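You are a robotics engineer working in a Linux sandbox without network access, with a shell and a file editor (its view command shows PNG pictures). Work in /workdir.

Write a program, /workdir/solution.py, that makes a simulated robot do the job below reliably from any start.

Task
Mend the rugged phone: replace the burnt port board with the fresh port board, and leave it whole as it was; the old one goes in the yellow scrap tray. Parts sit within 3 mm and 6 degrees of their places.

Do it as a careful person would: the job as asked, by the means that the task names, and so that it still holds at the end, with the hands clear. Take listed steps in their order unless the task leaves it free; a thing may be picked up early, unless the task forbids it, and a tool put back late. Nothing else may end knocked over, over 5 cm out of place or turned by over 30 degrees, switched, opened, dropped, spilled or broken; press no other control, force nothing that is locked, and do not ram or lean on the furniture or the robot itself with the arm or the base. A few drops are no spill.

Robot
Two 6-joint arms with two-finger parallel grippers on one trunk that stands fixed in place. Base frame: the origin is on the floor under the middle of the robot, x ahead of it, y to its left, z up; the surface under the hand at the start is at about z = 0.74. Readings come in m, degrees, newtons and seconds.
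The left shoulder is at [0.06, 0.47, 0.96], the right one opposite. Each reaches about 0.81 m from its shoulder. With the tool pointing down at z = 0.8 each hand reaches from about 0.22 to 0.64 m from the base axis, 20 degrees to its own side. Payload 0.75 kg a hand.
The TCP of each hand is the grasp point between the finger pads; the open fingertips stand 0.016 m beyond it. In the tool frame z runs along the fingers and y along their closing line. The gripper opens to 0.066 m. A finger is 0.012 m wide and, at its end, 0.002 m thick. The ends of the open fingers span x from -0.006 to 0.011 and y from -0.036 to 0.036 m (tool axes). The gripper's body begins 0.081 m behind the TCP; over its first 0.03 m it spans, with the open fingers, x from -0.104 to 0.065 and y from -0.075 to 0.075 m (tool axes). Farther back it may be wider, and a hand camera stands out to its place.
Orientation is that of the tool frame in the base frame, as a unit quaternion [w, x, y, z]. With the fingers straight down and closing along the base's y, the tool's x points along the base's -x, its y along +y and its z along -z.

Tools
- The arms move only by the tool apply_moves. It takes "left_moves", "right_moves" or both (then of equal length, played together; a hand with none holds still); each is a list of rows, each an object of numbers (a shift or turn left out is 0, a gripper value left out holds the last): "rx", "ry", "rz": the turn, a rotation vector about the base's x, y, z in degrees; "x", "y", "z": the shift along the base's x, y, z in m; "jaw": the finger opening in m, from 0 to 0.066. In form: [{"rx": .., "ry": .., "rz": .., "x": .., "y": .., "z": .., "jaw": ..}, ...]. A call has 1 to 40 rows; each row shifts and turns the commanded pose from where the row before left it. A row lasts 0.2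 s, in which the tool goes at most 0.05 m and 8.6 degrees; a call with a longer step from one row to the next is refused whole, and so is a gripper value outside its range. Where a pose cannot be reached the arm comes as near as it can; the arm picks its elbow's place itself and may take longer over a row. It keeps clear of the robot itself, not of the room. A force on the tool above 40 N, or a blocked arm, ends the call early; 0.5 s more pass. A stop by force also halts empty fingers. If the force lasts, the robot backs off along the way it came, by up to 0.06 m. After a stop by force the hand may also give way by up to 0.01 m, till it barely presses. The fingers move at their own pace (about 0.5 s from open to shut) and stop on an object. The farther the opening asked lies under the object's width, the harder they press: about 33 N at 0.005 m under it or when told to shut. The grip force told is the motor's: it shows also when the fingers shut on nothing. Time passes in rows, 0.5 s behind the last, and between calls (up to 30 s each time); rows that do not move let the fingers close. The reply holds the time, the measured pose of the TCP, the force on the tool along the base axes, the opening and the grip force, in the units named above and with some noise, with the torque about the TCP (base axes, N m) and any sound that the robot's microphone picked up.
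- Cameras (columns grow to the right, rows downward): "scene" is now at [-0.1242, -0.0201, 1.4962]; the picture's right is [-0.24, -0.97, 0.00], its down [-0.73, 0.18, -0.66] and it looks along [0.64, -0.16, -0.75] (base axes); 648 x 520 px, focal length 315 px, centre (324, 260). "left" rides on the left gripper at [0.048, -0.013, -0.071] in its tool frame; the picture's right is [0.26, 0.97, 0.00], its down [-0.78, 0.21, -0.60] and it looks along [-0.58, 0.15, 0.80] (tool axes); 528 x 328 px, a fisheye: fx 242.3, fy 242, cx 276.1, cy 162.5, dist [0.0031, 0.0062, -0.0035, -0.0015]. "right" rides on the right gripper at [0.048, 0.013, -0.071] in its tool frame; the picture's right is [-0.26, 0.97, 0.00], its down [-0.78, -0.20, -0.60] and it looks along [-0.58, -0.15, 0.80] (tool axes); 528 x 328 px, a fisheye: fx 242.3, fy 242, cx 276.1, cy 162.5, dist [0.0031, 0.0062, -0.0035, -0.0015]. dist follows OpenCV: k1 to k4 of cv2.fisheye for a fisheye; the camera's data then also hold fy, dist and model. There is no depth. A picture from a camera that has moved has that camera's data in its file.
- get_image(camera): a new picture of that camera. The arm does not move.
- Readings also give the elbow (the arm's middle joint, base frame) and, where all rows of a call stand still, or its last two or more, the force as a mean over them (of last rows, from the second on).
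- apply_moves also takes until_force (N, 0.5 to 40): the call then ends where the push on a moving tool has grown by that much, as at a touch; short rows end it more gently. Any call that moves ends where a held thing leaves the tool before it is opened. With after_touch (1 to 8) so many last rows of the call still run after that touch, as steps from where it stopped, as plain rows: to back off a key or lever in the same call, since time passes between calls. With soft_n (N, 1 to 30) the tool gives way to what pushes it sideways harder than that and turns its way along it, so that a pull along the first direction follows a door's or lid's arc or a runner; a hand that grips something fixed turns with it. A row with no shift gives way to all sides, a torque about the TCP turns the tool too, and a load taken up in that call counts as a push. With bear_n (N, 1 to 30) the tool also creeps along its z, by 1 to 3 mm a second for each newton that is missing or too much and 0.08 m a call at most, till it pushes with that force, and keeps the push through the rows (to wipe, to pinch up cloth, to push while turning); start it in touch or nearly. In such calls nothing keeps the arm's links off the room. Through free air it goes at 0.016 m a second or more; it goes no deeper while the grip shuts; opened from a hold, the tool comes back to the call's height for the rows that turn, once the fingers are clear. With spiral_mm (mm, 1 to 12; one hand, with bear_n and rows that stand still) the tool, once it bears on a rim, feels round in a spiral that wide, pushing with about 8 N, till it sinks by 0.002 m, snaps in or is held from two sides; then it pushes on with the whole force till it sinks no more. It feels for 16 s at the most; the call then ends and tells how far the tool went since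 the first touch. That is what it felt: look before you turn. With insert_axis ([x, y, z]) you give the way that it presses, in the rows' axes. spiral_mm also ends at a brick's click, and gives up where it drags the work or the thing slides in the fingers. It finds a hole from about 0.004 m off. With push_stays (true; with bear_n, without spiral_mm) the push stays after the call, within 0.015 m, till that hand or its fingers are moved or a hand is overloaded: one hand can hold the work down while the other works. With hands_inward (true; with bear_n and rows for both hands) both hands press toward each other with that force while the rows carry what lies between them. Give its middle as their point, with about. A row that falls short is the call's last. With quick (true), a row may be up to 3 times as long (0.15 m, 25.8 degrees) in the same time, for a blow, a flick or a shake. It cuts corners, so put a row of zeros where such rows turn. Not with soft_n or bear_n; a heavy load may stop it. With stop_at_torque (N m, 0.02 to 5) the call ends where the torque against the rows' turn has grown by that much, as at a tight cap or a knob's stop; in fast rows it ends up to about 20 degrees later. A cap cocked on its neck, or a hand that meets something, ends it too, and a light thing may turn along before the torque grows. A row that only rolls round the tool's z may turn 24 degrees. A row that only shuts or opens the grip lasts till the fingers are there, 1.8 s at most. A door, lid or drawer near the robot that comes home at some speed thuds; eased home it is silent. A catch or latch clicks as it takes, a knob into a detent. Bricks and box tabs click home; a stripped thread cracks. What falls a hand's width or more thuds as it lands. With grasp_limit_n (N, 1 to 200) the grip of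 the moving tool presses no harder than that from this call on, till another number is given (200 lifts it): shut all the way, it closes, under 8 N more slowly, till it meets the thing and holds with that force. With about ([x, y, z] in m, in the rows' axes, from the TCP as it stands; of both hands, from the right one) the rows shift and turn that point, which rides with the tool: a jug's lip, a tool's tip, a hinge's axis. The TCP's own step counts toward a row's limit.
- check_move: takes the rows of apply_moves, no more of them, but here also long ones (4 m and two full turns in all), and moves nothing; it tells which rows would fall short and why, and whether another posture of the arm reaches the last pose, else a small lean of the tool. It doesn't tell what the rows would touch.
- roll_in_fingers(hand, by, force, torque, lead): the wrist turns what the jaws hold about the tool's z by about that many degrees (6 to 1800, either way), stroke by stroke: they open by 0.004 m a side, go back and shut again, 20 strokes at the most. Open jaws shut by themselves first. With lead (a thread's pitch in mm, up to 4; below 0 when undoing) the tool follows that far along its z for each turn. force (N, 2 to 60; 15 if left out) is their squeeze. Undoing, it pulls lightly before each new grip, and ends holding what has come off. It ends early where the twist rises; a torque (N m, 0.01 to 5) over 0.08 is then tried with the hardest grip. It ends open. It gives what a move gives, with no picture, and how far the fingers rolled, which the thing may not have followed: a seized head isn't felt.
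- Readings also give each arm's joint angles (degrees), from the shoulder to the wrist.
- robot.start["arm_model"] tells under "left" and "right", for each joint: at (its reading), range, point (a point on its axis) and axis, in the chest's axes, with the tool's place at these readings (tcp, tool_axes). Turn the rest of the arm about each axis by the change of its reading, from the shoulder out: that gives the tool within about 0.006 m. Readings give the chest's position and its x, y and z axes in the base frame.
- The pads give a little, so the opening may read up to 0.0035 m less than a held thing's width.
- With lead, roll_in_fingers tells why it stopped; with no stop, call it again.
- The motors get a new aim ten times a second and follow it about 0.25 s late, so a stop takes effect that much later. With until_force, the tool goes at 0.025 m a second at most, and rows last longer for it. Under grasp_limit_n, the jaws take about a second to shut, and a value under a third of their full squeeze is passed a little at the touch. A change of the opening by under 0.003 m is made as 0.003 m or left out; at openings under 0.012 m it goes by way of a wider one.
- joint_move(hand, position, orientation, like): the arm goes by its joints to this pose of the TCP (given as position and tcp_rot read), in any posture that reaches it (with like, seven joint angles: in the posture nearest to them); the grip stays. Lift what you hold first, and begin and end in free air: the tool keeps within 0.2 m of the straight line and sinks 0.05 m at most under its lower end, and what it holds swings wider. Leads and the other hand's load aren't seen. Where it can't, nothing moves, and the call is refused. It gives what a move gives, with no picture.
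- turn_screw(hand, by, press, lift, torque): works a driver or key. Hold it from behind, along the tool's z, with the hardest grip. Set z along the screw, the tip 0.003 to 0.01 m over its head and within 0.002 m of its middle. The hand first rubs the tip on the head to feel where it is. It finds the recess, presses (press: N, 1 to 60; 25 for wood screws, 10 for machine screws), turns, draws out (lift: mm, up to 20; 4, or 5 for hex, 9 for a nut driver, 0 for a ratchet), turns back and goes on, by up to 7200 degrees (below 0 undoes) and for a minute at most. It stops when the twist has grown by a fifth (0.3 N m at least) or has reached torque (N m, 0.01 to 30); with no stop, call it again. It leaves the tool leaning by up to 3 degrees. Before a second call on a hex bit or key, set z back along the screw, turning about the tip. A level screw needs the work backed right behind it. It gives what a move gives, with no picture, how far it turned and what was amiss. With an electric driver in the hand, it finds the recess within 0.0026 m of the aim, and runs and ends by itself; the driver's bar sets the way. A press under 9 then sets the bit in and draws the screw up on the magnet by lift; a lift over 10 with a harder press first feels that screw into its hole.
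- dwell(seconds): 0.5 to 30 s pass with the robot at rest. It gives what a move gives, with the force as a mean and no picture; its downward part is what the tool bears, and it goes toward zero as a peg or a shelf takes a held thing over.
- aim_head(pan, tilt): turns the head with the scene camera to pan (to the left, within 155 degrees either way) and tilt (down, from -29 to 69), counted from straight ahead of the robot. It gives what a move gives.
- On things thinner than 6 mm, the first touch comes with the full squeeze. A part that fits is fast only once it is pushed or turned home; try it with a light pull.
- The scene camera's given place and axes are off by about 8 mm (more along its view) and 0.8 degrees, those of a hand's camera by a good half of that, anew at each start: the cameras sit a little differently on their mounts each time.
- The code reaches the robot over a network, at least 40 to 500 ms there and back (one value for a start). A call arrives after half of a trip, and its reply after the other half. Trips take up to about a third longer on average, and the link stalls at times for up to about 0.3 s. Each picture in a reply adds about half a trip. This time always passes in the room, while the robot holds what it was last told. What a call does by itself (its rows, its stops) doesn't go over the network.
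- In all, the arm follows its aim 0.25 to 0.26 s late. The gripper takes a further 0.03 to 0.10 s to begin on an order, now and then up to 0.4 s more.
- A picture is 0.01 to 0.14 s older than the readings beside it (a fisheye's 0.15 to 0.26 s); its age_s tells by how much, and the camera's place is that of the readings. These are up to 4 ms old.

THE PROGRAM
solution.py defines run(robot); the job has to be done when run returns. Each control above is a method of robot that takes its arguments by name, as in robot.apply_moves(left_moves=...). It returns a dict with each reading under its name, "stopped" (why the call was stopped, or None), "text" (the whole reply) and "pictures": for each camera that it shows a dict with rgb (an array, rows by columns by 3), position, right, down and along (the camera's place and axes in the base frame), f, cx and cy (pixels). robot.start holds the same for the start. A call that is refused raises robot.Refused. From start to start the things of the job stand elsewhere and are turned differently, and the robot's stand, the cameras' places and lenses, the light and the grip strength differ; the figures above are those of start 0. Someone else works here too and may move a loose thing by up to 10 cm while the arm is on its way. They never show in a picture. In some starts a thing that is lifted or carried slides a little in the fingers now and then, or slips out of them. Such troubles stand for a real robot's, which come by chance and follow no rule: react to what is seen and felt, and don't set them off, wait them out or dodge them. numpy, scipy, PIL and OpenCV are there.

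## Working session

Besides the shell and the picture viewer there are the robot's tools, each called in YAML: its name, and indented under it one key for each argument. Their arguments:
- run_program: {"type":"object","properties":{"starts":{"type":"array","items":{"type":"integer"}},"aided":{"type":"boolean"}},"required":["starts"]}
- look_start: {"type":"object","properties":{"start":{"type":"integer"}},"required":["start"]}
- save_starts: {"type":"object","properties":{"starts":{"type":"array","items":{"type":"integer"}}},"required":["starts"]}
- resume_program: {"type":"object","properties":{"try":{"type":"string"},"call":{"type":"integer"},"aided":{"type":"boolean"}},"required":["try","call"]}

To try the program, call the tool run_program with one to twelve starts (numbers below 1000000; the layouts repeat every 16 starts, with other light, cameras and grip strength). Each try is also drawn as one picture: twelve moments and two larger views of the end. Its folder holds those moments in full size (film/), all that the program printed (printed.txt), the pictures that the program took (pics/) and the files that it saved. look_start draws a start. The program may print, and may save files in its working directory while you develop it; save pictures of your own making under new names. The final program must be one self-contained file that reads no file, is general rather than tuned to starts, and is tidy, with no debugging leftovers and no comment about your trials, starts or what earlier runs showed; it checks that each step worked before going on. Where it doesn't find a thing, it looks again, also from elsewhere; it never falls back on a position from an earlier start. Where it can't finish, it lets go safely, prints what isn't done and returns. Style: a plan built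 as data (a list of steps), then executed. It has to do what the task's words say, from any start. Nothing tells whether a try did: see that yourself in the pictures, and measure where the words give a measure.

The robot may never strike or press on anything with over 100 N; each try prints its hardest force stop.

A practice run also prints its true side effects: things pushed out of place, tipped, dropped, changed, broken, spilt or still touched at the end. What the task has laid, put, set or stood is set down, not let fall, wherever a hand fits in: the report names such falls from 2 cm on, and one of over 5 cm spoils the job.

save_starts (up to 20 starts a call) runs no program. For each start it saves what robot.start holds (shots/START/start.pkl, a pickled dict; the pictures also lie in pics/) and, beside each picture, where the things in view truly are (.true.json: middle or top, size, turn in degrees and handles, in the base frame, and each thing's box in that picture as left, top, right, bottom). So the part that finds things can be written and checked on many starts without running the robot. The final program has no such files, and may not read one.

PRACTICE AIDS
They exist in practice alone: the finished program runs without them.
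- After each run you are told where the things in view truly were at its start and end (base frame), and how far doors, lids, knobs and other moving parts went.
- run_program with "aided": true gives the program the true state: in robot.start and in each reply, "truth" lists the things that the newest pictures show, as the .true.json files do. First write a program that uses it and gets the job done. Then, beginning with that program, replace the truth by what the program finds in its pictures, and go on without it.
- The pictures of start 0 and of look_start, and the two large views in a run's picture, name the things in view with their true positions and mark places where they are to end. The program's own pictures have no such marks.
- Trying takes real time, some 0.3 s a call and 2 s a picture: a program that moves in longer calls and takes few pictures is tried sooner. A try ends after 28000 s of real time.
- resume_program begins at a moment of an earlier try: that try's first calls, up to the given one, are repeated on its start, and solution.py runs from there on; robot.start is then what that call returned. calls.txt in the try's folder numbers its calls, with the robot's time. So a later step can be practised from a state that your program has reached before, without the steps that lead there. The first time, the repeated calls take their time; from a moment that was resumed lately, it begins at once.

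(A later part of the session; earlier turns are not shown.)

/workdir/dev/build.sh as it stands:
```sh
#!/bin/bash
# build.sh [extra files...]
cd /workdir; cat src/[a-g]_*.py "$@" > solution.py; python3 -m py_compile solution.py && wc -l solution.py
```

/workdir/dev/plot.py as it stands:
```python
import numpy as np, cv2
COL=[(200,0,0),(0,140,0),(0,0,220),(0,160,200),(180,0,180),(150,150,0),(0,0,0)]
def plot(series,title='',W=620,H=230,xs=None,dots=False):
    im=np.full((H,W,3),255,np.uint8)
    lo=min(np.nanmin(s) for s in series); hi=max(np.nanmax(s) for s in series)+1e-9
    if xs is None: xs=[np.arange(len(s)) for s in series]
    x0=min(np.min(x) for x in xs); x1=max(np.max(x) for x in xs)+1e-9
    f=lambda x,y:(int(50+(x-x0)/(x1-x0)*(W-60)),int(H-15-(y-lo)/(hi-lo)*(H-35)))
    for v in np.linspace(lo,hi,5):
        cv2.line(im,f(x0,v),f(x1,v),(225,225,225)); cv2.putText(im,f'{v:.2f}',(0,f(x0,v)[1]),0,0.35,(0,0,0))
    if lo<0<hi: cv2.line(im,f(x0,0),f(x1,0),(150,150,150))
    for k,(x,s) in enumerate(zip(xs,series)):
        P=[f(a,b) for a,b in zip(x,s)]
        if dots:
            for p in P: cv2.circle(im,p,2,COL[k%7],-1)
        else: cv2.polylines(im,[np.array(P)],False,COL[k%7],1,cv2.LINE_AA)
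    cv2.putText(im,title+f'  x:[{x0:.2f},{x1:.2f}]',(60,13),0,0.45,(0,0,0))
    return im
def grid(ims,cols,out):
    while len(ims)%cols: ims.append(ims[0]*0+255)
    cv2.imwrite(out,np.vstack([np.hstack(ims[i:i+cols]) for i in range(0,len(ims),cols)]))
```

```bash
cd /workdir && cat src/c_vision.py; cat dev/hooks.py; cat dev/summ.py
```

```text
# ---------------------------------------------------------------- pictures

DARK_LEVEL = 15.0
LENS_CIRCLE = 262


class View:
    """One picture with its lens and the camera's pose."""

    def __init__(self, picture):
        self.rgb = np.ascontiguousarray(picture["rgb"])
        self.focal = np.array([picture["f"], picture.get("fy", picture["f"])])
        self.centre = np.array([picture["cx"], picture["cy"]])
        self.dist = picture.get("dist") if picture.get("model") == "fisheye" else None
        axes = np.array([picture["right"], picture["down"], picture["along"]]).T
        self.pose = pose(picture["position"], Rotation.from_matrix(axes).as_matrix())
        self.colour = self.rgb.astype(np.float32) + DARK_LEVEL
        self.clear = np.ones(self.rgb.shape[:2], np.uint8)
        if self.dist is not None:
            v, u = np.indices(self.clear.shape)
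            self.clear[np.hypot(u - self.centre[0], v - self.centre[1]) > LENS_CIRCLE] = 0

    def _bend(self, angle):
        k, a2 = self.dist, angle * angle
        return 1 + a2 * (k[0] + a2 * (k[1] + a2 * (k[2] + a2 * k[3])))

    def pixels(self, points):
        """Pixels of points given in the camera's frame."""
        xy, z = points[..., :2], points[..., 2:]
        if self.dist is None:
            return self.centre + self.focal * xy / np.maximum(z, 1e-6)
        radius = np.linalg.norm(xy, axis=-1, keepdims=True) + 1e-12
        angle = np.arctan2(radius, z)
        return self.centre + self.focal * xy / radius * angle * self._bend(angle)

    def project(self, points):
        return self.pixels(apply(inverse(self.pose), points))

    def rays(self, pixels):
        """Unit directions of pixels, in the camera's frame."""
        xy = (np.asarray(pixels, float) - self.centre) / self.focal
        radius = np.linalg.norm(xy, axis=-1, keepdims=True) + 1e-12
        angle = np.arctan(radius) if self.dist is None else radius
        for _ in range(0 if self.dist is None else 4):
            angle = radius / self._bend(angle)
        return np.concatenate([np.sin(angle) * xy / radius, np.cos(angle)], -1)

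    def cover(self, solids):
        """A mask of what some convex solids cover, each given by its corners."""
        covered = np.zeros_like(self.clear)
        for corners in solids:
            cv2.fillConvexPoly(covered, cv2.convexHull(self.project(corners).round().astype(np.int32)), 1)
        return cv2.dilate(covered, np.ones((3, 3), np.uint8))

    def hide(self, solids):
        self.clear = self.clear * (1 - self.cover(solids))

    def sees(self, pixels):
        return sample(self.clear, pixels, cv2.INTER_NEAREST) > 0


def sample(image, pixels, mode=cv2.INTER_LINEAR):
    """The image's values at an array of pixel places; zero outside of it."""
    flat = np.asarray(pixels, np.float32).reshape(-1, 2)
    padded = np.zeros(((len(flat) // 1024 + 1) * 1024, 2), np.float32)
    padded[:len(flat)] = flat
    values = cv2.remap(image, padded.reshape(-1, 1024, 2), None, mode)
    values = values.reshape(len(padded), *image.shape[2:])[:len(flat)]
    return values.reshape(np.shape(pixels)[:-1] + image.shape[2:])


# ---------------------------------------------------------------- shapes and their edges

SIDE_SHADE = 0.5
FAINT_STEP = 0.16
SEARCH_CELLS = 110
COLOUR_WEIGHT = np.eye(3) - 0.5 / 3
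FIXED = spread(0, 0)
FLAT = spread((1, 1, 0), (0, 0, 1))
ASKEW = spread(4, 7)

Match = namedtuple("Match", "share count")
Marks = namedtuple("Marks", "points normals steps tangents", defaults=[None])


def outline(width, length, radius):
    """Points 2 mm apart round a rectangle with rounded corners, and the tangents there."""
    def middles(run):
        count = max(round(run / (2 * MM)), 0)
        return (np.arange(count) + 0.5) / max(count, 1)

    points, tangents, half = [], [], np.array([width, length]) / 2
    for out in np.array([[1, 0], [0, 1], [-1, 0], [0, -1]]):
        along = np.array([-out[1], out[0]])
        run = 2 * (abs(along) @ half - radius)
        for share in middles(run):
            points.append(out * half + along * run * (share - 0.5))
            tangents.append(along)
        for a in middles(radius * np.pi / 2) * np.pi / 2:
            points.append((out + along) * (half - radius) + radius * (out * np.cos(a) + along * np.sin(a)))
            tangents.append(along * np.cos(a) - out * np.sin(a))
    return np.array(points), np.array(tangents)


class Shape:
    """A solid built of upright blocks, with points along its edges."""

    def __init__(self, blocks):
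        solid = [block for block in blocks if "hollow" not in block]
        self.blocks = np.array([block[:7] for block in solid], float) * MM
        self.colours = np.array([COLOURS[block[7]] for block in solid], float)
        points, tangents, self.solids = [], [], []
        for block in blocks:
            x, y, width, length, radius, bottom, top = np.array(block[:7]) * MM
            ring, along = outline(width, length, radius)
            rings = [np.c_[ring + (x, y), np.full(len(ring), z)] for z in (top, bottom)]
            self.solids.append(np.vstack(rings))
            for edge in rings[:0 if "plain" in block else 2 if "foot" in block else 1]:
                points.append(edge)
                tangents.append(np.c_[along, np.zeros(len(ring))])
        self.points, self.tangents = np.vstack(points), np.vstack(tangents)
        self.size = abs(np.vstack(self.solids)).max(0)
        self.blur, self.shade = (2, 1) if any("soft" in block for block in blocks) else (1, SIDE_SHADE)

    def cast(self, origin, rays):
        """Distance and colour of what each ray meets first."""
        x, y, width, length, radius, bottom, top = self.blocks.T
        half = np.c_[width, length, top - bottom] / 2
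        start = origin - np.c_[x, y, (top + bottom) / 2]
        rays = np.where(abs(rays) < 1e-9, 1e-9, rays)
        middle, reach = -start / rays[:, None], half / abs(rays)[:, None]
        enter, leave = middle - reach, (middle + reach).min(-1)
        depth, level = enter.max(-1), enter.argmax(-1) == 2
        depth[(depth > leave) | (leave < 0)] = np.inf
        i, j = np.nonzero(np.isfinite(depth))
        hit = start[j, :2] + rays[i, :2] * depth[i, j, None]
        inner = half[j, :2] - radius[j, None]
        corner = (abs(hit) > inner).all(1) & (np.linalg.norm(abs(hit) - inner, axis=1) > radius[j])
        i, j, off = i[corner], j[corner], (hit - np.sign(hit) * inner)[corner]
        a, b = (rays[i, :2] ** 2).sum(1), (off * rays[i, :2]).sum(1)
        root = b * b - a * ((off ** 2).sum(1) - radius[j] ** 2)
        farther = depth[i, j] - (b + np.sqrt(np.maximum(root, 0))) / a
        depth[i, j] = np.where((root > 0) & (b < 0) & (farther < leave[i, j]), farther, np.inf)
        level[i, j] = False
        rows, first = np.arange(len(rays)), depth.argmin(1)
        return depth[rows, first], self.colours[first] * np.where(level[rows, first], 1, self.shade)[:, None]


class Fingers:
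    """The fingers at some opening, in the hand's frame, whose origin lies between their tips."""

    blur = 1

    def __init__(self, width):
        sides, half = [np.array([1, side, 1]) * MM for side in (-1, 1)], np.array([0, width / 2 / MM, 0])
        points, tangents = [], []
        for side in sides:
            for start, end, count in FINGER_EDGES:
                points.append((np.linspace(start, end, count) + half) * side)
                tangents.append(np.tile(np.subtract(start, end) * side * side[1], (count, 1)))
        self.points, tangents = np.vstack(points), np.vstack(tangents)
        self.tangents = tangents / np.linalg.norm(tangents, axis=1, keepdims=True)
        cuts = np.array(FINGER_CUTS, float)
        cuts = np.vstack([np.linspace(cuts[0], cuts[1], 6)[:-1], cuts[1:]])
        rings = np.stack([cuts[:, [x, y, 0]] for x in (1, 2) for y in (3, 4)], 1) + half
        self.solids = [pair * side for side in sides for pair in np.concatenate([rings[1:], rings[:-1]], 1)]


class Body:
    """A shape at a pose in the work frame. While it is held, it is known by the marks on its face."""

    def __init__(self, shape, at, name=None):
        self.shape, self.pose, self.name, self.marks = shape, at, name, None

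    def solids(self):
        return [apply(self.pose, corners) for corners in self.shape.solids]


def cast(bodies, origin, rays):
    """Distance and colour that the bodies, or the bench behind them, show along some rays."""
    depth, colour = np.full(len(rays), np.inf), np.tile(np.array(COLOURS["bench"], float), (len(rays), 1))
    for body in bodies:
        d, c = body.shape.cast(apply(inverse(body.pose), origin), rays @ body.pose[:3, :3])
        colour[d < depth] = c[d < depth]
        depth = np.minimum(depth, d)
    return depth, colour


def from_above(bodies, places):
    """Height and colour of the bodies, or of the bench, at some places."""
    origin = places.mean(0) + (0, 0, 50)
    rays = (places - origin) / np.linalg.norm(places - origin, axis=1, keepdims=True)
    depth, colour = cast(bodies, origin, rays)
    return np.maximum(origin[2] + depth * rays[:, 2], BENCH_Z), colour


def shape_marks(view, body, bodies, anywhere=False):
    """The points on a body's edges that a view should show, with the step in colour across each."""
    local = inverse(view.pose) @ body.pose
    index = np.nonzero(view.sees(view.pixels(apply(local, body.shape.points))) | anywhere)[0]
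    points, tangents = body.shape.points[index], body.shape.tangents[index]
    seen = apply(local, points)
    pixels = view.pixels(seen)
    along = view.pixels(apply(local, points + tangents * 0.1 * MM)) - pixels
    normals = along[:, ::-1] * (1, -1) / (np.linalg.norm(along, axis=1, keepdims=True) + 1e-12)
    rays = view.rays(np.vstack([pixels, pixels + normals, pixels - normals]))
    depth, colour = cast(bodies, view.pose[:3, 3], rays @ view.pose[:3, :3].T)
    if isinstance(body.shape, Fingers):
        colour[2 * len(index):] = COLOURS["black"]
    tones = np.log(colour + DARK_LEVEL).reshape(3, -1, 3)
    steps = (tones[1] - tones[2]) @ COLOUR_WEIGHT
    keep = depth[:len(index)] > np.linalg.norm(seen, axis=1) - 0.3 * MM
    keep &= np.linalg.norm(steps, axis=1) > FAINT_STEP
    return Marks(points[keep], normals[keep], steps[keep], tangents[keep])


def face_marks(view, body):
    """The sharpest edges that a picture shows within a body's outline, as points on that body; None if too few."""
    def on_body(pixels):
        local = inverse(body.pose) @ view.pose
        rays = view.rays(pixels) @ local[:3, :3].T
        return local[:3, 3] + rays * body.shape.cast(local[:3, 3], rays)[0][:, None]

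    inside = view.cover(body.solids())
    inside[inside > 0] = np.isfinite(on_body(np.argwhere(inside)[:, ::-1])[:, 2])
    inside = cv2.erode(inside, np.ones((7, 7), np.uint8)) * cv2.erode(view.clear, np.ones((3, 3), np.uint8))
    tone = np.log(cv2.GaussianBlur(view.colour, (0, 0), 1.0))
    dx, dy = ((cv2.Sobel(tone.mean(2), -1, *order) * 1000).astype(np.int16) for order in ((1, 0), (0, 1)))
    v, u = np.nonzero(cv2.Canny(dx, dy, 350, 500, L2gradient=True) * inside)
    if len(v) < 40:
        return None
    pixels, normals = np.c_[u, v], np.c_[dx[v, u], dy[v, u]] / np.hypot(dx[v, u], dy[v, u])[:, None]
    steps = (sample(tone, pixels + 1.5 * normals) - sample(tone, pixels - 1.5 * normals)) @ COLOUR_WEIGHT
    sizes = np.linalg.norm(steps, axis=1)
    best = np.argsort(-sizes)[:min(400, (sizes > 0.35 * np.percentile(sizes, 90)).sum())]
    edges = Edges(view, body, Marks(on_body(pixels[best]), normals[best], steps[best]))
    edges.find(2)
    keep = (edges.weights > 0) & (abs(edges.errors()) < 1)
    return Marks(on_body(edges.targets[keep]), edges.normals[keep], steps[best][keep])


def edges_of(view, body, bodies):
    return Edges(view, body, body.marks or shape_marks(view, body, bodies))


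class Edges:
    """The marks of a body in a view."""

    def __init__(self, view, body, marks):
        self.view, self.body, self.points, self.normals = view, body, marks.points, marks.normals
        self.pixels = view.project(apply(body.pose, self.points))
        self.sizes = np.linalg.norm(marks.steps, axis=1)
        self.filters = (marks.steps / self.sizes[:, None]) @ COLOUR_WEIGHT

    def find(self, reach):
        """Seek each edge along its normal; notes its place and how strong it is there."""
        view, offsets = self.view, np.arange(-2 * reach - 4, 2 * reach + 5) / 2
        across = self.pixels[:, None] + offsets[:, None] * self.normals[:, None]
        along = self.normals[:, None, ::-1] * (1, -1)
        colours = sum(sample(view.colour, across + s * along) for s in (-1, 0, 1)) / 3 + 1e-3
        steps = (colours[:, 4:] + colours[:, 3:-1] - colours[:, 1:-3] - colours[:, :-4]) * 0.75
        clear, offsets, colours = view.sees(across), offsets[2:-2], colours[:, 2:-2]
        steps[~(clear[:, 4:] & clear[:, :-4])] = 0
        rise = np.einsum("nkc,nc->nk", steps / np.maximum(colours, DARK_LEVEL), self.filters)
        peak = (rise[:, 1:-1] >= rise[:, 2:]) & (rise[:, 1:-1] > rise[:, :-2])
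        merit = np.minimum(rise[:, 1:-1] / self.sizes[:, None], 0.8) * (1 - 0.4 * abs(offsets[1:-1]) / reach)
        rows, best = np.arange(len(rise)), np.where(peak, merit, -1).argmax(1) + 1
        strength = rise[rows, best] * peak[rows, best - 1]
        self.weights = (strength > np.maximum(0.2 * self.sizes, FAINT_STEP / 2)) * np.clip(strength / 0.5, 0, 1)
        plain = np.einsum("nkc,nc->nk", steps, self.filters / np.maximum(colours[rows, best], DARK_LEVEL))
        near = abs(np.arange(len(offsets)) - best[:, None]) <= 2
        best = np.where(near, plain, -np.inf)[:, 1:-1].argmax(1) + 1
        low, top, high = plain[rows, best - 1], plain[rows, best], plain[rows, best + 1]
        fine = np.clip((high - low) / np.maximum(2 * (2 * top - low - high), 1e-6), -1, 1) / 2
        self.targets = self.pixels + (offsets[best] + fine)[:, None] * self.normals

    def errors(self):
        return ((self.view.project(apply(self.body.pose, self.points)) - self.targets) * self.normals).sum(1)

    def scores(self, steps, blur, by_camera=False):
        """How well the picture shows the edges after each of some steps of the body, or turns of the camera."""
        view, local, scores = self.view, inverse(self.view.pose) @ self.body.pose, []
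        tone, across = np.log(cv2.GaussianBlur(view.colour, (0, 0), blur)), self.normals * blur * 1.3
        for chunk in np.array_split(steps, len(steps) // 1000 + 1):
            turns = Rotation.from_rotvec(chunk[:, 3:]).as_matrix()
            pixels = view.pixels(apply(local, self.points) @ turns if by_camera else
                                 apply(local, self.points @ turns.transpose(0, 2, 1) + chunk[:, None, :3]))
            rise = np.einsum("knc,nc->kn", sample(tone, pixels + across) - sample(tone, pixels - across), self.filters)
            clear = view.sees(pixels + 1.5 * across) & view.sees(pixels - 1.5 * across)
            scores.append((np.clip(rise / self.sizes, -0.3, 0.6) * clear).sum(1))
        return np.concatenate(scores)


def slopes(view, local, points, normals):
    """How far points move along their normals in the picture as their frame is nudged."""
    seen = apply(local, points)
    pixels = view.pixels(seen)
    rates = np.stack([((view.pixels(seen + axis * 1e-6) - pixels) * normals).sum(1) / 1e-6
                      for axis in local[:3, :3].T], 1)
    return np.c_[rates, np.cross(points, rates)]


def fit(views, bodies, loose, reaches=(6, 4, 2, 2), priors=None):
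    """Move the cameras and the bodies in loose, each within its doubt, till their edges meet the pictures'.

    Returns, for each of these bodies, the share of its edge points that agree and the number in sight.
    """
    things, fitted = list(loose), [thing for thing in loose if thing not in views]
    priors = [(priors or {}).get(thing, thing.pose) for thing in things]
    sigma = np.concatenate([np.maximum(loose[thing], 1e-7) for thing in things])
    for reach in reaches:
        edges = [edges_of(view, body, bodies) for view in views for body in fitted]
        for e in edges:
            e.find(max(reach, 2 * e.body.shape.blur))
        for width in (reach, reach / 2, max(reach / 3, 0.8), max(reach / 4, 0.6)):
            matrix = np.diag(sigma ** -2)
            vector = np.concatenate([as_step(inverse(p) @ t.pose) for p, t in zip(priors, things)]) / sigma ** 2
            for e in edges:
                errors, local = e.errors(), inverse(e.view.pose) @ e.body.pose
                rows = np.zeros((len(errors), len(sigma)))
                for k, thing in enumerate(things):
                    if thing is e.body:
                        rows[:, 6 * k:6 * k + 6] = slopes(e.view, local, e.points, e.normals)
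                    elif thing is e.view:
                        rows[:, 6 * k:6 * k + 6] = -slopes(e.view, np.eye(4), apply(local, e.points), e.normals)
                weights = e.weights / (e.body.shape.blur ** 2 + (errors / width) ** 2) ** 2
                matrix += rows.T @ (rows * weights[:, None])
                vector += rows.T @ (errors * weights)
            for thing, step in zip(things, -np.linalg.solve(matrix, vector).reshape(-1, 6)):
                thing.pose = thing.pose @ nudge(step)
    agree = {body: np.concatenate([(abs(e.errors()) < 1.2 * body.shape.blur) & (e.weights > 0)
                                   for e in edges if e.body is body]) for body in fitted}
    return {body: Match(a.sum() / max(len(a), 1), len(a)) for body, a in agree.items()}


def best_step(steps, scores):
    """The step with the highest score; of steps that are nearly as good, the shortest."""
    lengths = ((steps / np.maximum(abs(steps).max(0), 1e-9)) ** 2).sum(1)
    return nudge(steps[(scores - 0.02 * lengths * (abs(scores).max() + 1)).argmax()])


def snap(view, bodies, marks, steps):
    """Turn the camera by that of some steps after which the edges of the bodies in marks show best."""
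    scores = sum(edges_of(view, body, bodies).scores(steps, 2.0, by_camera=True) for body in marks)
    view.pose = view.pose @ best_step(steps, scores)


def scan(views, bodies, body, steps):
    """Move a body by that of some steps, in its own frame, after which its edges show best."""
    scores = sum(edges_of(view, body, bodies).scores(steps, 1.5) for view in views)
    body.pose = body.pose @ best_step(steps, scores)


def seek(view, shape, middle):
    """The poses round a place, best first and turned any way, at which a picture shows a shape's edges."""
    cell = np.clip(shape.size[:2].min() / 12, 1.4 * MM, 4 * MM)
    margin, span = int(np.linalg.norm(shape.size[:2]) / cell) + 3, 2 * SEARCH_CELLS + 1
    area = grid(*[(SEARCH_CELLS + margin + 0.5) * cell] * 2, cell) + middle
    tone, plans, found = np.log(cv2.GaussianBlur(view.colour, (0, 0), 0.7)), {}, []
    for height in set(shape.points[:, 2]):
        pixels = view.project(area + (0, 0, height))
        plan = np.where(view.sees(pixels)[..., None], sample(tone, pixels), np.nan)
        plans[height] = cv2.GaussianBlur(plan, (3, 3), 0)
    for yaw in range(-180, 180, 6):
        body, scores = Body(shape, flat_pose(*middle, yaw)), np.zeros((span, span), np.float32)
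        marks, rotation = shape_marks(view, body, [body], anywhere=True), body.pose[:2, :2].T
        edges = Edges(view, body, marks)
        places = edges.points[:, :2] @ rotation / cell + margin
        sides = marks.tangents[:, 1::-1] * (-1.3, 1.3) @ rotation
        for k in np.linspace(0, len(places) - 1, 70).astype(int):
            corners = np.rint([places[k] + sides[k], places[k] - sides[k]]).astype(int)
            one, other = (plans[edges.points[k, 2]][y:y + span, x:x + span] for x, y in corners)
            rise = cv2.transform(one - other, edges.filters[k:k + 1] / edges.sizes[k])
            scores += np.nan_to_num(np.clip(rise, -0.3, 0.5))
        for _ in range(3):
            _, score, _, (column, row) = cv2.minMaxLoc(scores)
            cv2.circle(scores, (column, row), margin // 2, 0, -1)
            found.append((score, flat_pose(*area[row + margin, column + margin], yaw)))
    best = []
    for _, at in sorted(found, key=lambda entry: -entry[0]):
        steps = [gap(at, other) for other in best]
        if len(best) < 6 and all(np.linalg.norm(step[:2]) > 15 * MM or abs(step[5]) > 45 * DEG for step in steps):
            best.append(at)
    return best


# ---- dev hooks
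import pickle, time, traceback
np.set_printoptions(precision=2, suppress=True, linewidth=220)
LOG=[]; SET=[]; JOB=[]
_print=print; _file=open('log.txt','w')
def print(*a):
    _print(*a,file=_file,flush=True)
    if traceback.extract_stack()[-2].name in('do','run') : _print(*[str(x)[:150] for x in a])
def mm(t): return as_step(t)/spread(1,1)
KEY={'fresh board':'fresh port board','burnt board':'burnt port board','speaker':'speaker module','battery':'large battery','cover':'orange back cover','phone':'rugged phone','tray':'yellow scrap tray','board rest':'board rest'}
def _wrap(cls,name,f):
    old=getattr(cls,name); setattr(cls,name,lambda self,*a,**k: f(old,self,*a,**k))
class Spy:
    def __init__(s,r): s.r=r; s.last=None; s.truth=None; s.calls=0
    def __getattr__(s,n):
        f=getattr(s.r,n)
        if n in('start','Refused'): return f
        def g(**k):
            s.calls+=1; out=f(**k)
            s.force=out.get('right_force',getattr(s,'__dict__').get('force'))
            if n=='get_image': s.last=out['pictures'][k['camera']]; s.truth=out.get('truth')
            for l in out.get('text','').splitlines():
                if l.startswith('heard'): print('      ',l)
            if out.get('stopped'): print('       STOP',out['stopped'])
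            return out
        return g
def _look(old,h,**k):
    c=h.correction; g=h.grip; t=time.process_time(); v=old(h,**k); T=h.bench.things; ph=inverse(T['phone'].pose)
    who=[f.name for f in traceback.extract_stack()[:-2] if f.name not in('<lambda>','_look','look','sight','attempt','do','_do','run','<module>')][-1]
    print(f'{h.arm.time:5.0f} #{h.robot.calls} L{len(LOG)} {who} tips',mm(ph@h.pose)[:3].round(1),'dc',((h.correction-c)/spread(1,1)).round(1),' '.join(f'{b.name[:4]}:{m.share:.2f}/{m.count}' for b,m in h.matches.items() if m.count>=12))
    if h.held: print('        ','SLID' if g is not h.grip else 'held',mm(inverse(h.grip))[:3].round(1),'at',mm(ph@h.held.pose).round(1),'w',h.arm.width,[(t['centre'],t['yaw'],t['tilt']) for t in h.robot.truth or [] if t['name']==KEY[h.held.name]] or '')
    record(h,v,who); return v
def record(h,v,tag):
    pic=dict(h.robot.last); pic['rgb']=cv2.imencode('.png',pic['rgb'])[1]
    LOG.append(dict(tag=tag,call=h.robot.calls,pic=pic,pose=v.pose,truth=h.robot.truth,things={n:(b.pose.copy(),None) for n,b in h.bench.things.items()},read=h.arm.read,width=h.arm.width,mount=h.mount,correction=h.correction,held=h.held and h.held.name,grip=h.grip,heard=list(h.arm.heard),middle=h.bench.middle,last_seen=dict(h.bench.last_seen)))
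_wrap(Hand,'look',_look)
def _settle(old,a,target,frame,within,tries):
    SET.clear(); SET.append((target,frame)); old(a,target,frame,within,tries)
    if len(SET)>1: print('         settle',' '.join(SET[1:]),'->',(gap(target@frame,a.read@frame)/spread(1,1)).round(1),'wind %.1f'%(np.linalg.norm(a.jacobian[:3]@(a.offset-a.free_offset))/MM))
    SET.clear()
_wrap(Arm,'settle',_settle)
def _mv(tag):
    def f(old,a,*args):
        if SET: SET.append(tag+'%.1f,%.1f,%.1f,%.1f'%tuple((gap(SET[0][0]@SET[0][1],a.read@SET[0][1])/spread(1,1))[[0,1,2,5]]))
        old(a,*args)
    return f
_wrap(Arm,'hop',_mv('H')); _wrap(Arm,'trim',_mv(''))
def _push(old,a,step,rows=1):
    old(a,step,rows)
    if not SET: print('         push',(np.asarray(step)[[2,5]]/(MM,DEG)).round(1) if len(step)==6 else [0.0],'read',(a.read[:3,3]/MM).round(1),'twist',a.twist,'w',a.width,a.robot.force)
_wrap(Arm,'push',_push)
def _do(old,j,step):
    print(f'== {step.words} (t={j.arm.time:.0f}, call {j.robot.calls})'); return old(j,step)
_wrap(Job,'do',_do)
def _refit(old,b,view,body):
    m=old(b,view,body); print('         '+old.__name__,body.name,f'{m.share:.2f}/{m.count}',mm(inverse(b.things['phone'].pose)@body.pose).round(1),[(t['centre'],t['yaw'],t['tilt']) for t in JOB[0].robot.truth or [] if t['name']==KEY[body.name] and old.__name__!='refit'] or ''); return m
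_wrap(Bench,'refit',_refit); _wrap(Bench,'refit_askew',_refit)
def _locate(old,b,view,name,*a):
    r=old(b,view,name,*a); print('      locate',name,r and mm(b.things[name].pose).round(1)); return r
_wrap(Bench,'locate',_locate)
def _letgo(old,h,at):
    if h.held: print('         RELEASE',h.held.name,(gap(h.held.pose,at)/spread(1,1)).round(2))
    old(h,at)
_wrap(Hand,'let_go',_letgo)
def _cal(old,h,p):
    r=old(h,p); print('      mount',r,(gap(h.mount,MOUNT)/spread(1,1)).round(1)); return r
_wrap(Hand,'calibrate',_cal)
def _mp(old,b,view,*a):
    r=old(b,view,*a); print('      match_phone',None if r is None else mm(r).round(1)); return r
_wrap(Bench,'match_phone',_mp)
def _init(old,j,robot): old(j,robot); JOB.append(j)
_wrap(Job,'__init__',_init)
_run=run
def save():
    j=JOB[0]; pickle.dump(dict(looks=LOG,clearance=j.bench.clearance,model=j.robot.start['arm_model'],scene=getattr(j,'scene',None) and j.scene.pose),open('looks.pkl','wb'))
def resume(robot,run,index):
    D=pickle.load(open(f'/workdir/runs/{run}/looks.pkl','rb')); L=D['looks'][index]; robot.start['arm_model']=D['model']
    j=Job(Spy(robot)); b,h=j.bench,j.hand; b.clearance,b.middle,b.last_seen=D['clearance'],L['middle'],L['last_seen']
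    for n,(at,d) in L['things'].items(): b.put(n,at)
    h.mount,h.correction,j.arm.heard=L['mount'],L['correction'],L['heard']
    h.fixes=[(l['read'],l['correction']) for l in D['looks'][:index+1]]
    if L['held']: h.held,h.grip=b.things[L['held']],L['grip']
    j.arm.anchor(); return j
def run(robot):
    try: main(Spy(robot))
    except Exception: print(traceback.format_exc()); _print('DEV CRASH',traceback.format_exc()[-250:])
    finally: save()
main=_run
import glob,re,sys
import numpy as np
num=lambda s:[float(x) for x in re.findall(r'-?\d+\.?\d*',s)]
for f in sorted(glob.glob(f'runs/{sys.argv[1]}*/log.txt')):
    L=open(f).read().splitlines(); out=[]; low=[]; wind=0; step=''; nl=0; longest=0
    for i,l in enumerate(L):
        if l.startswith('=='): step=l[3:]; nl=0
        if ' put_in tips' in l: nl+=1
        if 'wind' in l: wind=max(wind,num(l.split('wind')[1])[0]); longest=max(longest,len(l.split('->')[0].split())-1)
        if 'RELEASE' in l and step.startswith(('put the f','put the s','put the ba','press')) and 'put_in' in L[i-2]:
            t=re.search(r'\(\[(.*?)\], (.*?), (.*?)\)',L[i-1]); out.append(l.split()[1][:3]+str(nl))
        if 'refit_askew' in l:
            m=re.search(r'refit_askew (.*?) ([\d.]+)/\d+ \[(.*?)\]',l); v=num(m[3]); seat={'cover':(0,19,7),'battery':(0,17.9,7),'speaker':(-16.7,62,8.3)}.get(m[1],(0,62,7))
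            out.append('%s(%.1f,%.1f,%.1f|%.0f,%.0f,%.1f)'%(m[2],*(np.array(v[:3])-seat),*v[3:]))
        if 'STOP' in l or 'thud' in l: out.append(l.strip()[:40])
    print(f[5:16],'wind',wind,'settle',longest,' '.join(out))
```

```bash
cd /workdir && mkdir -p old/src6 && cp src/*.py old/src6/ && dev/build.sh && awk 'length>120' solution.py | head
```

```text
1428 solution.py
```

run_program:
  starts: [48,49,50,52]

```text
start 48: the program ran to its end; ended at 406 s after 173 calls; force stops 0; side effects: none; picture: runs/045_start48/film.png
truly, at the start (base frame, m): fresh port board middle [0.36, -0.071, 0.756], turned -150.0 degrees; orange back cover middle [0.5, -0.116, 0.768], turned 180.0 degrees; yellow scrap tray top [0.35, -0.205, 0.744], turned -180.0 degrees; leaflet middle [0.529, -0.468, 0.873], turned 174.0 degrees; board rest middle [0.36, -0.071, 0.746], turned -150.0 degrees; yellow scrap tray middle [0.35, -0.205, 0.752], turned -180.0 degrees; rugged phone middle [0.5, -0.135, 0.759], turned 180.0 degrees
truly, at the end (base frame, m): fresh port board middle [0.36, -0.071, 0.756], turned -150.0 degrees; speaker module middle [0.483, -0.073, 0.762], turned -180.0 degrees; large battery middle [0.5, -0.118, 0.762], turned -180.0 degrees; orange back cover middle [0.498, -0.225, 0.766], turned 99.0 degrees; burnt port board middle [0.5, -0.073, 0.761], turned 180.0 degrees; yellow scrap tray top [0.35, -0.205, 0.744], turned -180.0 degrees; board rest middle [0.36, -0.071, 0.746], turned -150.0 degrees; yellow scrap tray middle [0.35, -0.205, 0.752], turned -180.0 degrees; rugged phone middle [0.5, -0.135, 0.759], turned -180.0 degrees; leaflet middle [0.529, -0.468, 0.873], turned 174.0 degrees
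take the cover off: the cover slipped out of the fingers
take the cover off: the cover can't be found
take the cover off: the cover can't be found
take the cover off: the cover can't be found
take the cover off: the cover can't be found
Not done: take the cover off; take the battery out; take the speaker out; put the burnt board in the tray; put the fresh board in; put the speaker back; put the battery back; press the cover home; draw the hand away.

start 49: the program ran to its end; ended at 374 s after 285 calls; force stops 0; side effects: none; picture: runs/045_start49/film.png
truly, at the start (base frame, m): fresh port board middle [0.348, -0.057, 0.756], turned 169.0 degrees; orange back cover middle [0.5, -0.116, 0.768], turned -180.0 degrees; yellow scrap tray top [0.37, -0.181, 0.744], turned 174.0 degrees; board rest middle [0.348, -0.057, 0.746], turned 169.0 degrees; yellow scrap tray middle [0.37, -0.181, 0.752], turned 174.0 degrees; rugged phone middle [0.5, -0.135, 0.759], turned -180.0 degrees; leaflet middle [0.505, -0.464, 0.873], turned -175.0 degrees
truly, at the end (base frame, m): fresh port board middle [0.5, -0.073, 0.761], turned -180.0 degrees; orange back cover middle [0.5, -0.116, 0.768], turned -180.0 degrees; burnt port board middle [0.37, -0.183, 0.748], turned 174.0 degrees; yellow scrap tray top [0.37, -0.181, 0.744], turned 174.0 degrees; board rest middle [0.348, -0.057, 0.746], turned 169.0 degrees; yellow scrap tray middle [0.37, -0.181, 0.752], turned 174.0 degrees; rugged phone middle [0.5, -0.135, 0.759], turned -180.0 degrees; leaflet middle [0.505, -0.464, 0.873], turned -175.0 degrees
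The phone is mended, and the burnt board lies in the tray.

start 50: the program ran to its end; ended at 475 s after 288 calls; force stops 0; side effects: none; picture: runs/045_start50/film.png
truly, at the start (base frame, m): fresh port board middle [0.354, -0.047, 0.756], turned -153.0 degrees; orange back cover middle [0.5, -0.116, 0.768], turned 180.0 degrees; yellow scrap tray top [0.357, -0.163, 0.744], turned -176.0 degrees; board rest middle [0.354, -0.047, 0.746], turned -153.0 degrees; leaflet middle [0.527, -0.493, 0.873], turned -174.0 degrees; yellow scrap tray middle [0.357, -0.163, 0.752], turned -176.0 degrees; rugged phone middle [0.5, -0.135, 0.759], turned 180.0 degrees
truly, at the end (base frame, m): fresh port board middle [0.5, -0.073, 0.761], turned -180.0 degrees; orange back cover middle [0.5, -0.116, 0.768], turned 180.0 degrees; burnt port board middle [0.355, -0.164, 0.748], turned -177.0 degrees; yellow scrap tray top [0.356, -0.164, 0.744], turned -177.0 degrees; yellow scrap tray middle [0.356, -0.164, 0.752], turned -177.0 degrees; board rest middle [0.354, -0.047, 0.746], turned -153.0 degrees; rugged phone middle [0.5, -0.135, 0.759], turned 180.0 degrees; leaflet middle [0.527, -0.493, 0.873], turned -174.0 degrees
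The phone is mended, and the burnt board lies in the tray.

start 52: the program ran to its end; ended at 494 s after 285 calls; force stops 0; side effects: none; picture: runs/045_start52/film.png
truly, at the start (base frame, m): fresh port board middle [0.337, -0.024, 0.756], turned 173.0 degrees; orange back cover middle [0.5, -0.116, 0.768], turned -180.0 degrees; yellow scrap tray top [0.35, -0.205, 0.744], turned -180.0 degrees; yellow scrap tray middle [0.35, -0.205, 0.752], turned -180.0 degrees; board rest middle [0.337, -0.024, 0.746], turned 173.0 degrees; rugged phone middle [0.5, -0.135, 0.759], turned -180.0 degrees; leaflet middle [0.515, -0.483, 0.873], turned 176.0 degrees
truly, at the end (base frame, m): fresh port board middle [0.5, -0.073, 0.761], turned -180.0 degrees; orange back cover middle [0.5, -0.115, 0.768], turned -180.0 degrees; burnt port board middle [0.347, -0.206, 0.748], turned 179.0 degrees; yellow scrap tray top [0.35, -0.205, 0.744], turned -180.0 degrees; yellow scrap tray middle [0.35, -0.205, 0.752], turned -180.0 degrees; board rest middle [0.337, -0.024, 0.746], turned 173.0 degrees; rugged phone middle [0.5, -0.134, 0.759], turned -180.0 degrees; leaflet middle [0.515, -0.483, 0.873], turned 176.0 degrees
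The phone is mended, and the burnt board lies in the tray.
```

View /workdir/runs/045_start48/film.png

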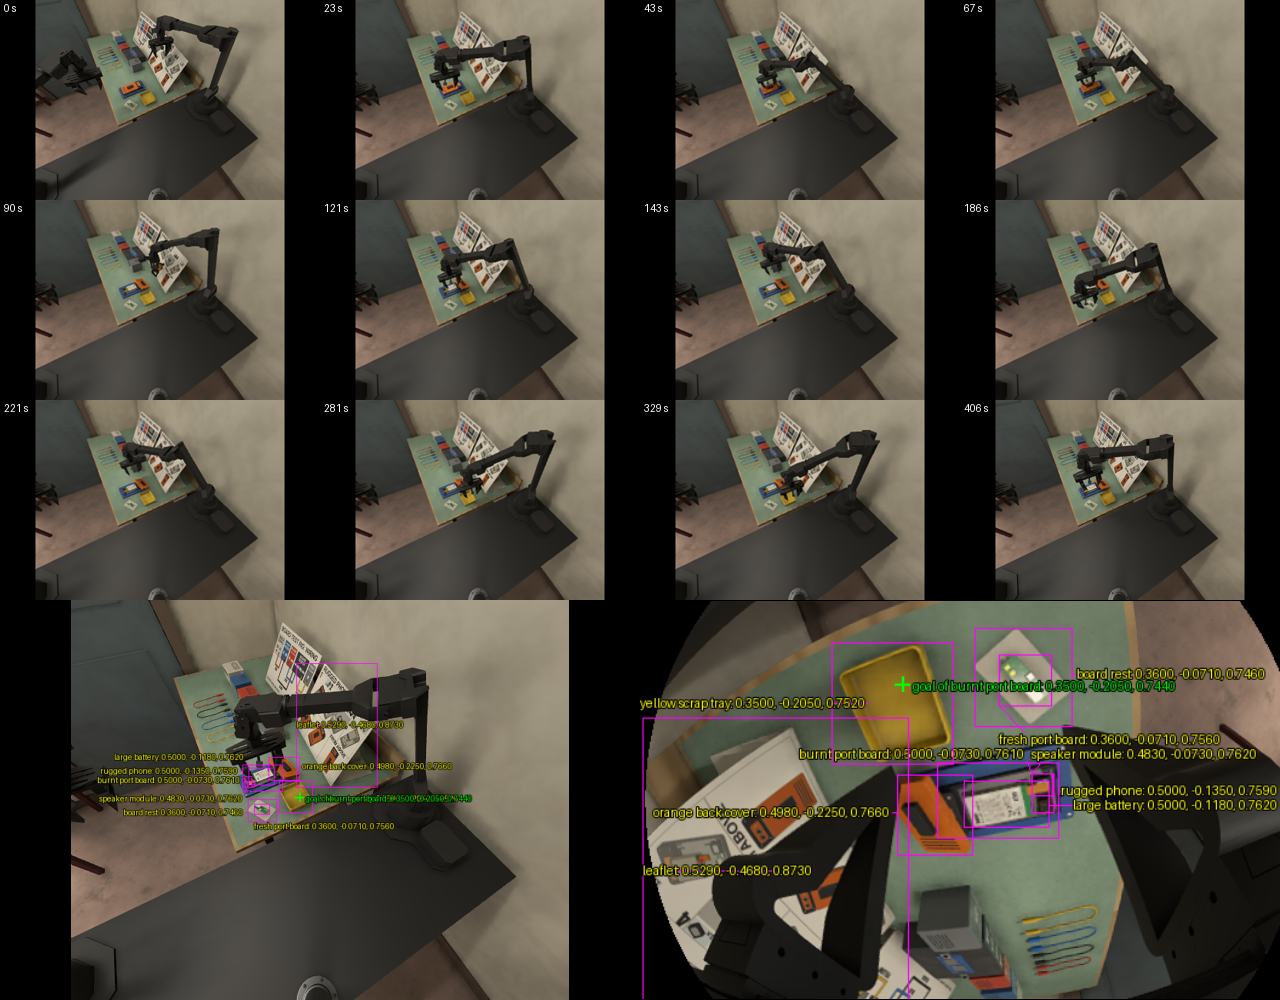

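```bash
cd /workdir && ls runs/045_start48 runs/045_start48/pics | head -80; head -70 runs/045_start48/calls.txt | cut -c1-170
```

```text
runs/045_start48:
calls.txt
film
film.png
pics
printed.txt
solution.py

runs/045_start48/pics:
000_left.json
000_left.png
000_right.json
000_right.png
000_scene.json
000_scene.png
006_right.json
006_right.png
007_scene.json
007_scene.png
010_right.json
010_right.png
011_right.json
011_right.png
015_right.json
015_right.png
019_right.json
019_right.png
021_right.json
021_right.png
023_right.json
023_right.png
025_right.json
025_right.png
034_right.json
034_right.png
044_right.json
044_right.png
055_right.json
055_right.png
059_right.json
059_right.png
063_right.json
063_right.png
067_right.json
067_right.png
071_right.json
071_right.png
075_right.json
075_right.png
079_right.json
079_right.png
083_right.json
083_right.png
086_right.json
086_right.png
090_right.json
090_right.png
095_right.json
095_right.png
099_right.json
099_right.png
103_right.json
103_right.png
106_right.json
106_right.png
110_right.json
110_right.png
113_right.json
113_right.png
117_right.json
117_right.png
121_right.json
121_right.png
124_right.json
124_right.png
128_right.json
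128_right.png
133_right.json
133_right.png
136_right.json
1 2.4 s apply_moves
2 3.5 s joint_move
3 4.8 s apply_moves
4 6.7 s apply_moves
5 7.1 s get_image
6 8.0 s get_image
7 14.0 s apply_moves
8 14.6 s get_image
9 17.4 s get_image
10 23.0 s apply_moves
11 25.6 s apply_moves
12 26.0 s get_image
13 31.6 s apply_moves
14 33.2 s apply_moves
15 33.6 s get_image
16 36.3 s apply_moves
17 36.8 s get_image
18 38.0 s get_image
19 40.7 s apply_moves
20 41.1 s get_image
21 43.4 s apply_moves
22 44.7 s apply_moves
23 46.2 s apply_moves
24 47.9 s apply_moves
25 49.6 s apply_moves
26 51.0 s apply_moves
27 51.4 s get_image
28 53.8 s apply_moves
29 55.3 s apply_moves
30 56.8 s apply_moves
31 58.4 s apply_moves
32 59.9 s apply_moves
33 61.0 s joint_move
34 63.4 s apply_moves
35 63.8 s get_image
36 66.6 s apply_moves
37 69.9 s apply_moves
38 73.9 s apply_moves
39 75.0 s joint_move
40 76.5 s apply_moves
41 78.2 s apply_moves
42 82.0 s apply_moves
43 82.3 s get_image
44 86.4 s apply_moves
45 89.8 s apply_moves
46 90.2 s get_image
47 94.1 s apply_moves
48 99.0 s apply_moves
49 99.4 s get_image
50 102.2 s apply_moves
51 105.5 s apply_moves
52 105.9 s get_image
53 110.9 s apply_moves
54 113.4 s apply_moves
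55 113.8 s get_image
56 118.3 s apply_moves
57 120.8 s apply_moves
58 121.2 s get_image
59 125.7 s apply_moves
60 128.2 s apply_moves
61 128.6 s get_image
62 133.1 s apply_moves
63 135.6 s apply_moves
64 136.0 s get_image
65 139.8 s apply_moves
66 142.4 s apply_moves
67 142.8 s get_image
68 146.2 s apply_moves
69 149.5 s apply_moves
70 149.9 s get_image
```

```bash
cd /workdir && cat dev/dv.py && python3 -c "
import cv2,numpy as np
ims=[cv2.imread(f'runs/045_start48/pics/{n:03d}_right.png') for n in (34,44,55,59,63,67)]
cv2.imwrite('pics/s1.png',np.vstack([np.hstack(ims[i:i+2]) for i in (0,2,4)]))"
```

```text
import sys,pickle,glob,time; sys.path.insert(0,'/workdir/dev')
from plot import *
for f in ('a_geom','b_model','c_vision','d_arm','e_bench','f_hand'): exec(open(f'/workdir/src/{f}.py').read())
np.set_printoptions(precision=3, suppress=True, linewidth=170)
def draw(view,bodies,sc=2,crop=None,dots=True,gamma=1.0,flip=True):
    im=(255*(view.rgb[...,::-1]/255.)**gamma).astype(np.uint8)
    im=cv2.resize(im,None,fx=sc,fy=sc,interpolation=cv2.INTER_CUBIC)
    if dots:
      for b in bodies:
        e=edges_of(view,b,bodies); e.find(2); er=e.errors()
        for p,w,r in zip(e.pixels,e.weights,er):
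            cv2.circle(im,tuple((((p+0.5)*sc-0.5)*16).round().astype(int)),14,(0,255,0) if w>0 and abs(r)<0.7 else (0,255,255) if w>0 and abs(r)<1.2 else (255,0,255),-1,cv2.LINE_AA,4)
    if crop is not None:
        x0,y0,x1,y1=[int(c*sc) for c in crop]; im=im[y0:y1,x0:x1]
    return np.ascontiguousarray(im[::-1,::-1]) if flip else im
def ortho(view,T,xr,yr,z,res=0.15,gamma=1.0,step=10):
    xs=np.arange(xr[0],xr[1],res); ys=np.arange(yr[1],yr[0],-res)
    X,Y=np.meshgrid(xs,ys); P=apply(T,np.stack([X,Y,X*0+z],-1)*MM)
    im=sample(view.rgb,view.project(P),cv2.INTER_CUBIC)[...,::-1]
    im=np.ascontiguousarray((255*(im/255.)**gamma).astype(np.uint8))
    for x in range(int(np.ceil(xr[0]/step))*step,int(xr[1]),step):
        u=int(round((x-xr[0])/res)); cv2.putText(im,str(x),(u+2,12),0,0.4,(0,255,255)); cv2.line(im,(u,0),(u,8),(0,255,255))
        for y in range(int(np.ceil(yr[0]/step))*step,int(yr[1]),step):
            v=int(round((yr[1]-y)/res)); cv2.putText(im,str(y),(2,v-2),0,0.4,(0,255,255)); cv2.drawMarker(im,(u,v),(0,255,255),0,5)
    return im
def logviews(path):
    out=[]; last=None
    for tag,r,c in pickle.load(open(path,'rb')):
        if 'right_position' in r: last=r
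        if 'pictures' in r and 'right' in r['pictures'] and 'right_position' not in r:
            v=View(r['pictures']['right']); v.read=last; v.tag=tag; v.truth=r.get('truth'); out.append(v)
    return out
from scipy.optimize import least_squares
def bundle(V,build,P,free,reaches=(8,5,3,2,2),verbose=True):
    """build(P,counts)-> {name:(blocks)}; each view has .scene(P)-> list of (name,pose). Fits P[free] and camera poses."""
    for reach in reaches:
        S={n:Shape(b) for n,b in build(P).items()}
        obs=[]
        for v in V:
            names=[n for n,_ in v.scene(P)]; B=[Body(S[n],T) for n,T in v.scene(P)]
            if not getattr(v,'fixed',False): fit(v,B,{v:spread(20,6)},(reach,))
            o=[]
            for b in B:
                e=Edges(v,b,B); e.find(v,reach); o.append(e)
            obs.append(o)
        def res(P,poses):
            S2={n:Shape(b,counts=S[n].counts) for n,b in build(P).items()}
            out=[]
            for v,o,T in zip(V,obs,poses):
                Ti=inverse(T)
                out.append(np.concatenate([((v.pixels(apply(Ti@Tb,S2[n].points[e.index]))-e.targets)*e.normals).sum(1) for (n,Tb),e in zip(v.scene(P),o)]))
            return out
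        w0=[np.concatenate([e.weights for e in o]) for o in obs]
        for width in (reach,reach/2,max(reach/3,.7),max(reach/4,.5)):
            poses=[v.pose for v in V]; r0=res(P,poses); JP=[]
            for k in free:
                Q=dict(P); Q[k]+=0.01; JP.append([(a-b)/0.01 for a,b in zip(res(Q,poses),r0)])
            JC=[]
            for k in range(6):
                d=np.zeros(6); d[k]=1e-5; JC.append([(a-b)/1e-5 for a,b in zip(res(P,[T@nudge(d) for T in poses]),r0)])
            n=len(free); N=n+6*len(V); H=np.diag(np.r_[np.full(n,0.3),np.tile(spread(20,6)**-2.,len(V))]); g=np.zeros(N)
            for i,v in enumerate(V):
                J=np.array([j[i] for j in JP]+[j[i]*(0 if getattr(v,'fixed',False) else 1) for j in JC]).T; w=w0[i]/(1+(r0[i]/width)**2)**2; ix=np.r_[np.arange(n),n+6*i+np.arange(6)]
                H[np.ix_(ix,ix)]+=J.T@(J*w[:,None]); g[ix]+=J.T@(w*r0[i])
            d=-np.linalg.solve(H,g)
            for k,x in zip(free,d): P[k]+=x
            for i,v in enumerate(V): v.pose=v.pose@nudge(d[n+6*i:n+6*i+6])
        r=np.concatenate(r0); w=np.concatenate(w0)>0
        if verbose: print('reach',reach,'median',np.median(abs(r[w])).round(3),'inl',((abs(r)<0.7)&w).mean().round(3))
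    sd=np.sqrt(np.diag(np.linalg.inv(H)))
    print(', '.join(f'{k}={P[k]:.2f}±{s:.2f}' for k,s in zip(free,sd)))
    return P
def bodies_of(v,build,P):
    S={n:Shape(b) for n,b in build(P).items()}; return [Body(S[n],T) for n,T in v.scene(P)]
def zoom(rgb,box,sc,gamma=0.5,step=20):
    x0,y0,x1,y1=box
    im=(255*(rgb[y0:y1,x0:x1,::-1]/255.)**gamma).astype(np.uint8); im=cv2.resize(im,None,fx=sc,fy=sc,interpolation=cv2.INTER_CUBIC)
    for x in range(-(-x0//step)*step,x1,step):
        u=int((x-x0+0.5)*sc); cv2.putText(im,str(x),(u+2,12),0,0.4,(0,255,255))
        for y in range(-(-y0//step)*step,y1,step):
            v=int((y-y0+0.5)*sc); cv2.putText(im,str(y),(2,v-2),0,0.4,(0,255,255)); cv2.drawMarker(im,(u,v),(0,255,255),0,5)
    return im
SH={n:Shape(b) for n,b in SHAPES.items()}
def looks(run,idx=None):
    out=[]; D=pickle.load(open(glob.glob(f'/workdir/runs/{run}_*/looks.pkl')[0] if len(run)<=3 else f'/workdir/runs/{run}/looks.pkl','rb'))
    for i,L in enumerate(D['looks']):
        if idx is not None and i not in idx and i-len(D['looks']) not in idx: continue
        pic=dict(L['pic']); pic['rgb']=cv2.imdecode(pic['rgb'],1)
        v=View(pic); v.pose=L['pose']; v.L=L; v.D=D; v.tag=f"{run} L{i} {L['tag']}"; v.i=i
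        v.hand=shifted(L['read']@TIPS,L['correction']); v.hide(Body(Fingers(L['width']),v.hand).solids())
        b=v.bench=Bench(); b.clearance,b.middle=D['clearance'],L['middle']
        for n,(at,d) in L['things'].items(): b.put(n,at)
        out.append(v)
    return out
def show(V,cols=2,sc=1.8,name='s1',**k): tile([label(draw(v,v.bench.bodies(),sc=sc,**k),v.tag) for v in V],cols,name)
def tile(ims,cols,name='s1'):
    H=max(i.shape[0] for i in ims); W=max(i.shape[1] for i in ims)
    ims=[cv2.copyMakeBorder(i,0,H-i.shape[0],0,W-i.shape[1],0) for i in ims]
    while len(ims)%cols: ims.append(ims[0]*0)
    cv2.imwrite(f'/workdir/pics/{name}.png',np.vstack([np.hstack(ims[i:i+cols]) for i in range(0,len(ims),cols)]))
def label(im,t): cv2.putText(im,str(t),(4,16),0,0.55,(255,255,0),1); return im
KEY={'fresh board':'fresh port board','burnt board':'burnt port board','speaker':'speaker module','battery':'large battery','cover':'orange back cover','phone':'rugged phone','tray':'yellow scrap tray','board rest':'board rest'}
def truth_of(v,name,V=()):
    for u in [v,*V]:
        for t in u.L['truth'] or []:
            if t['name']==KEY[name] and 'centre' in t: return t
```

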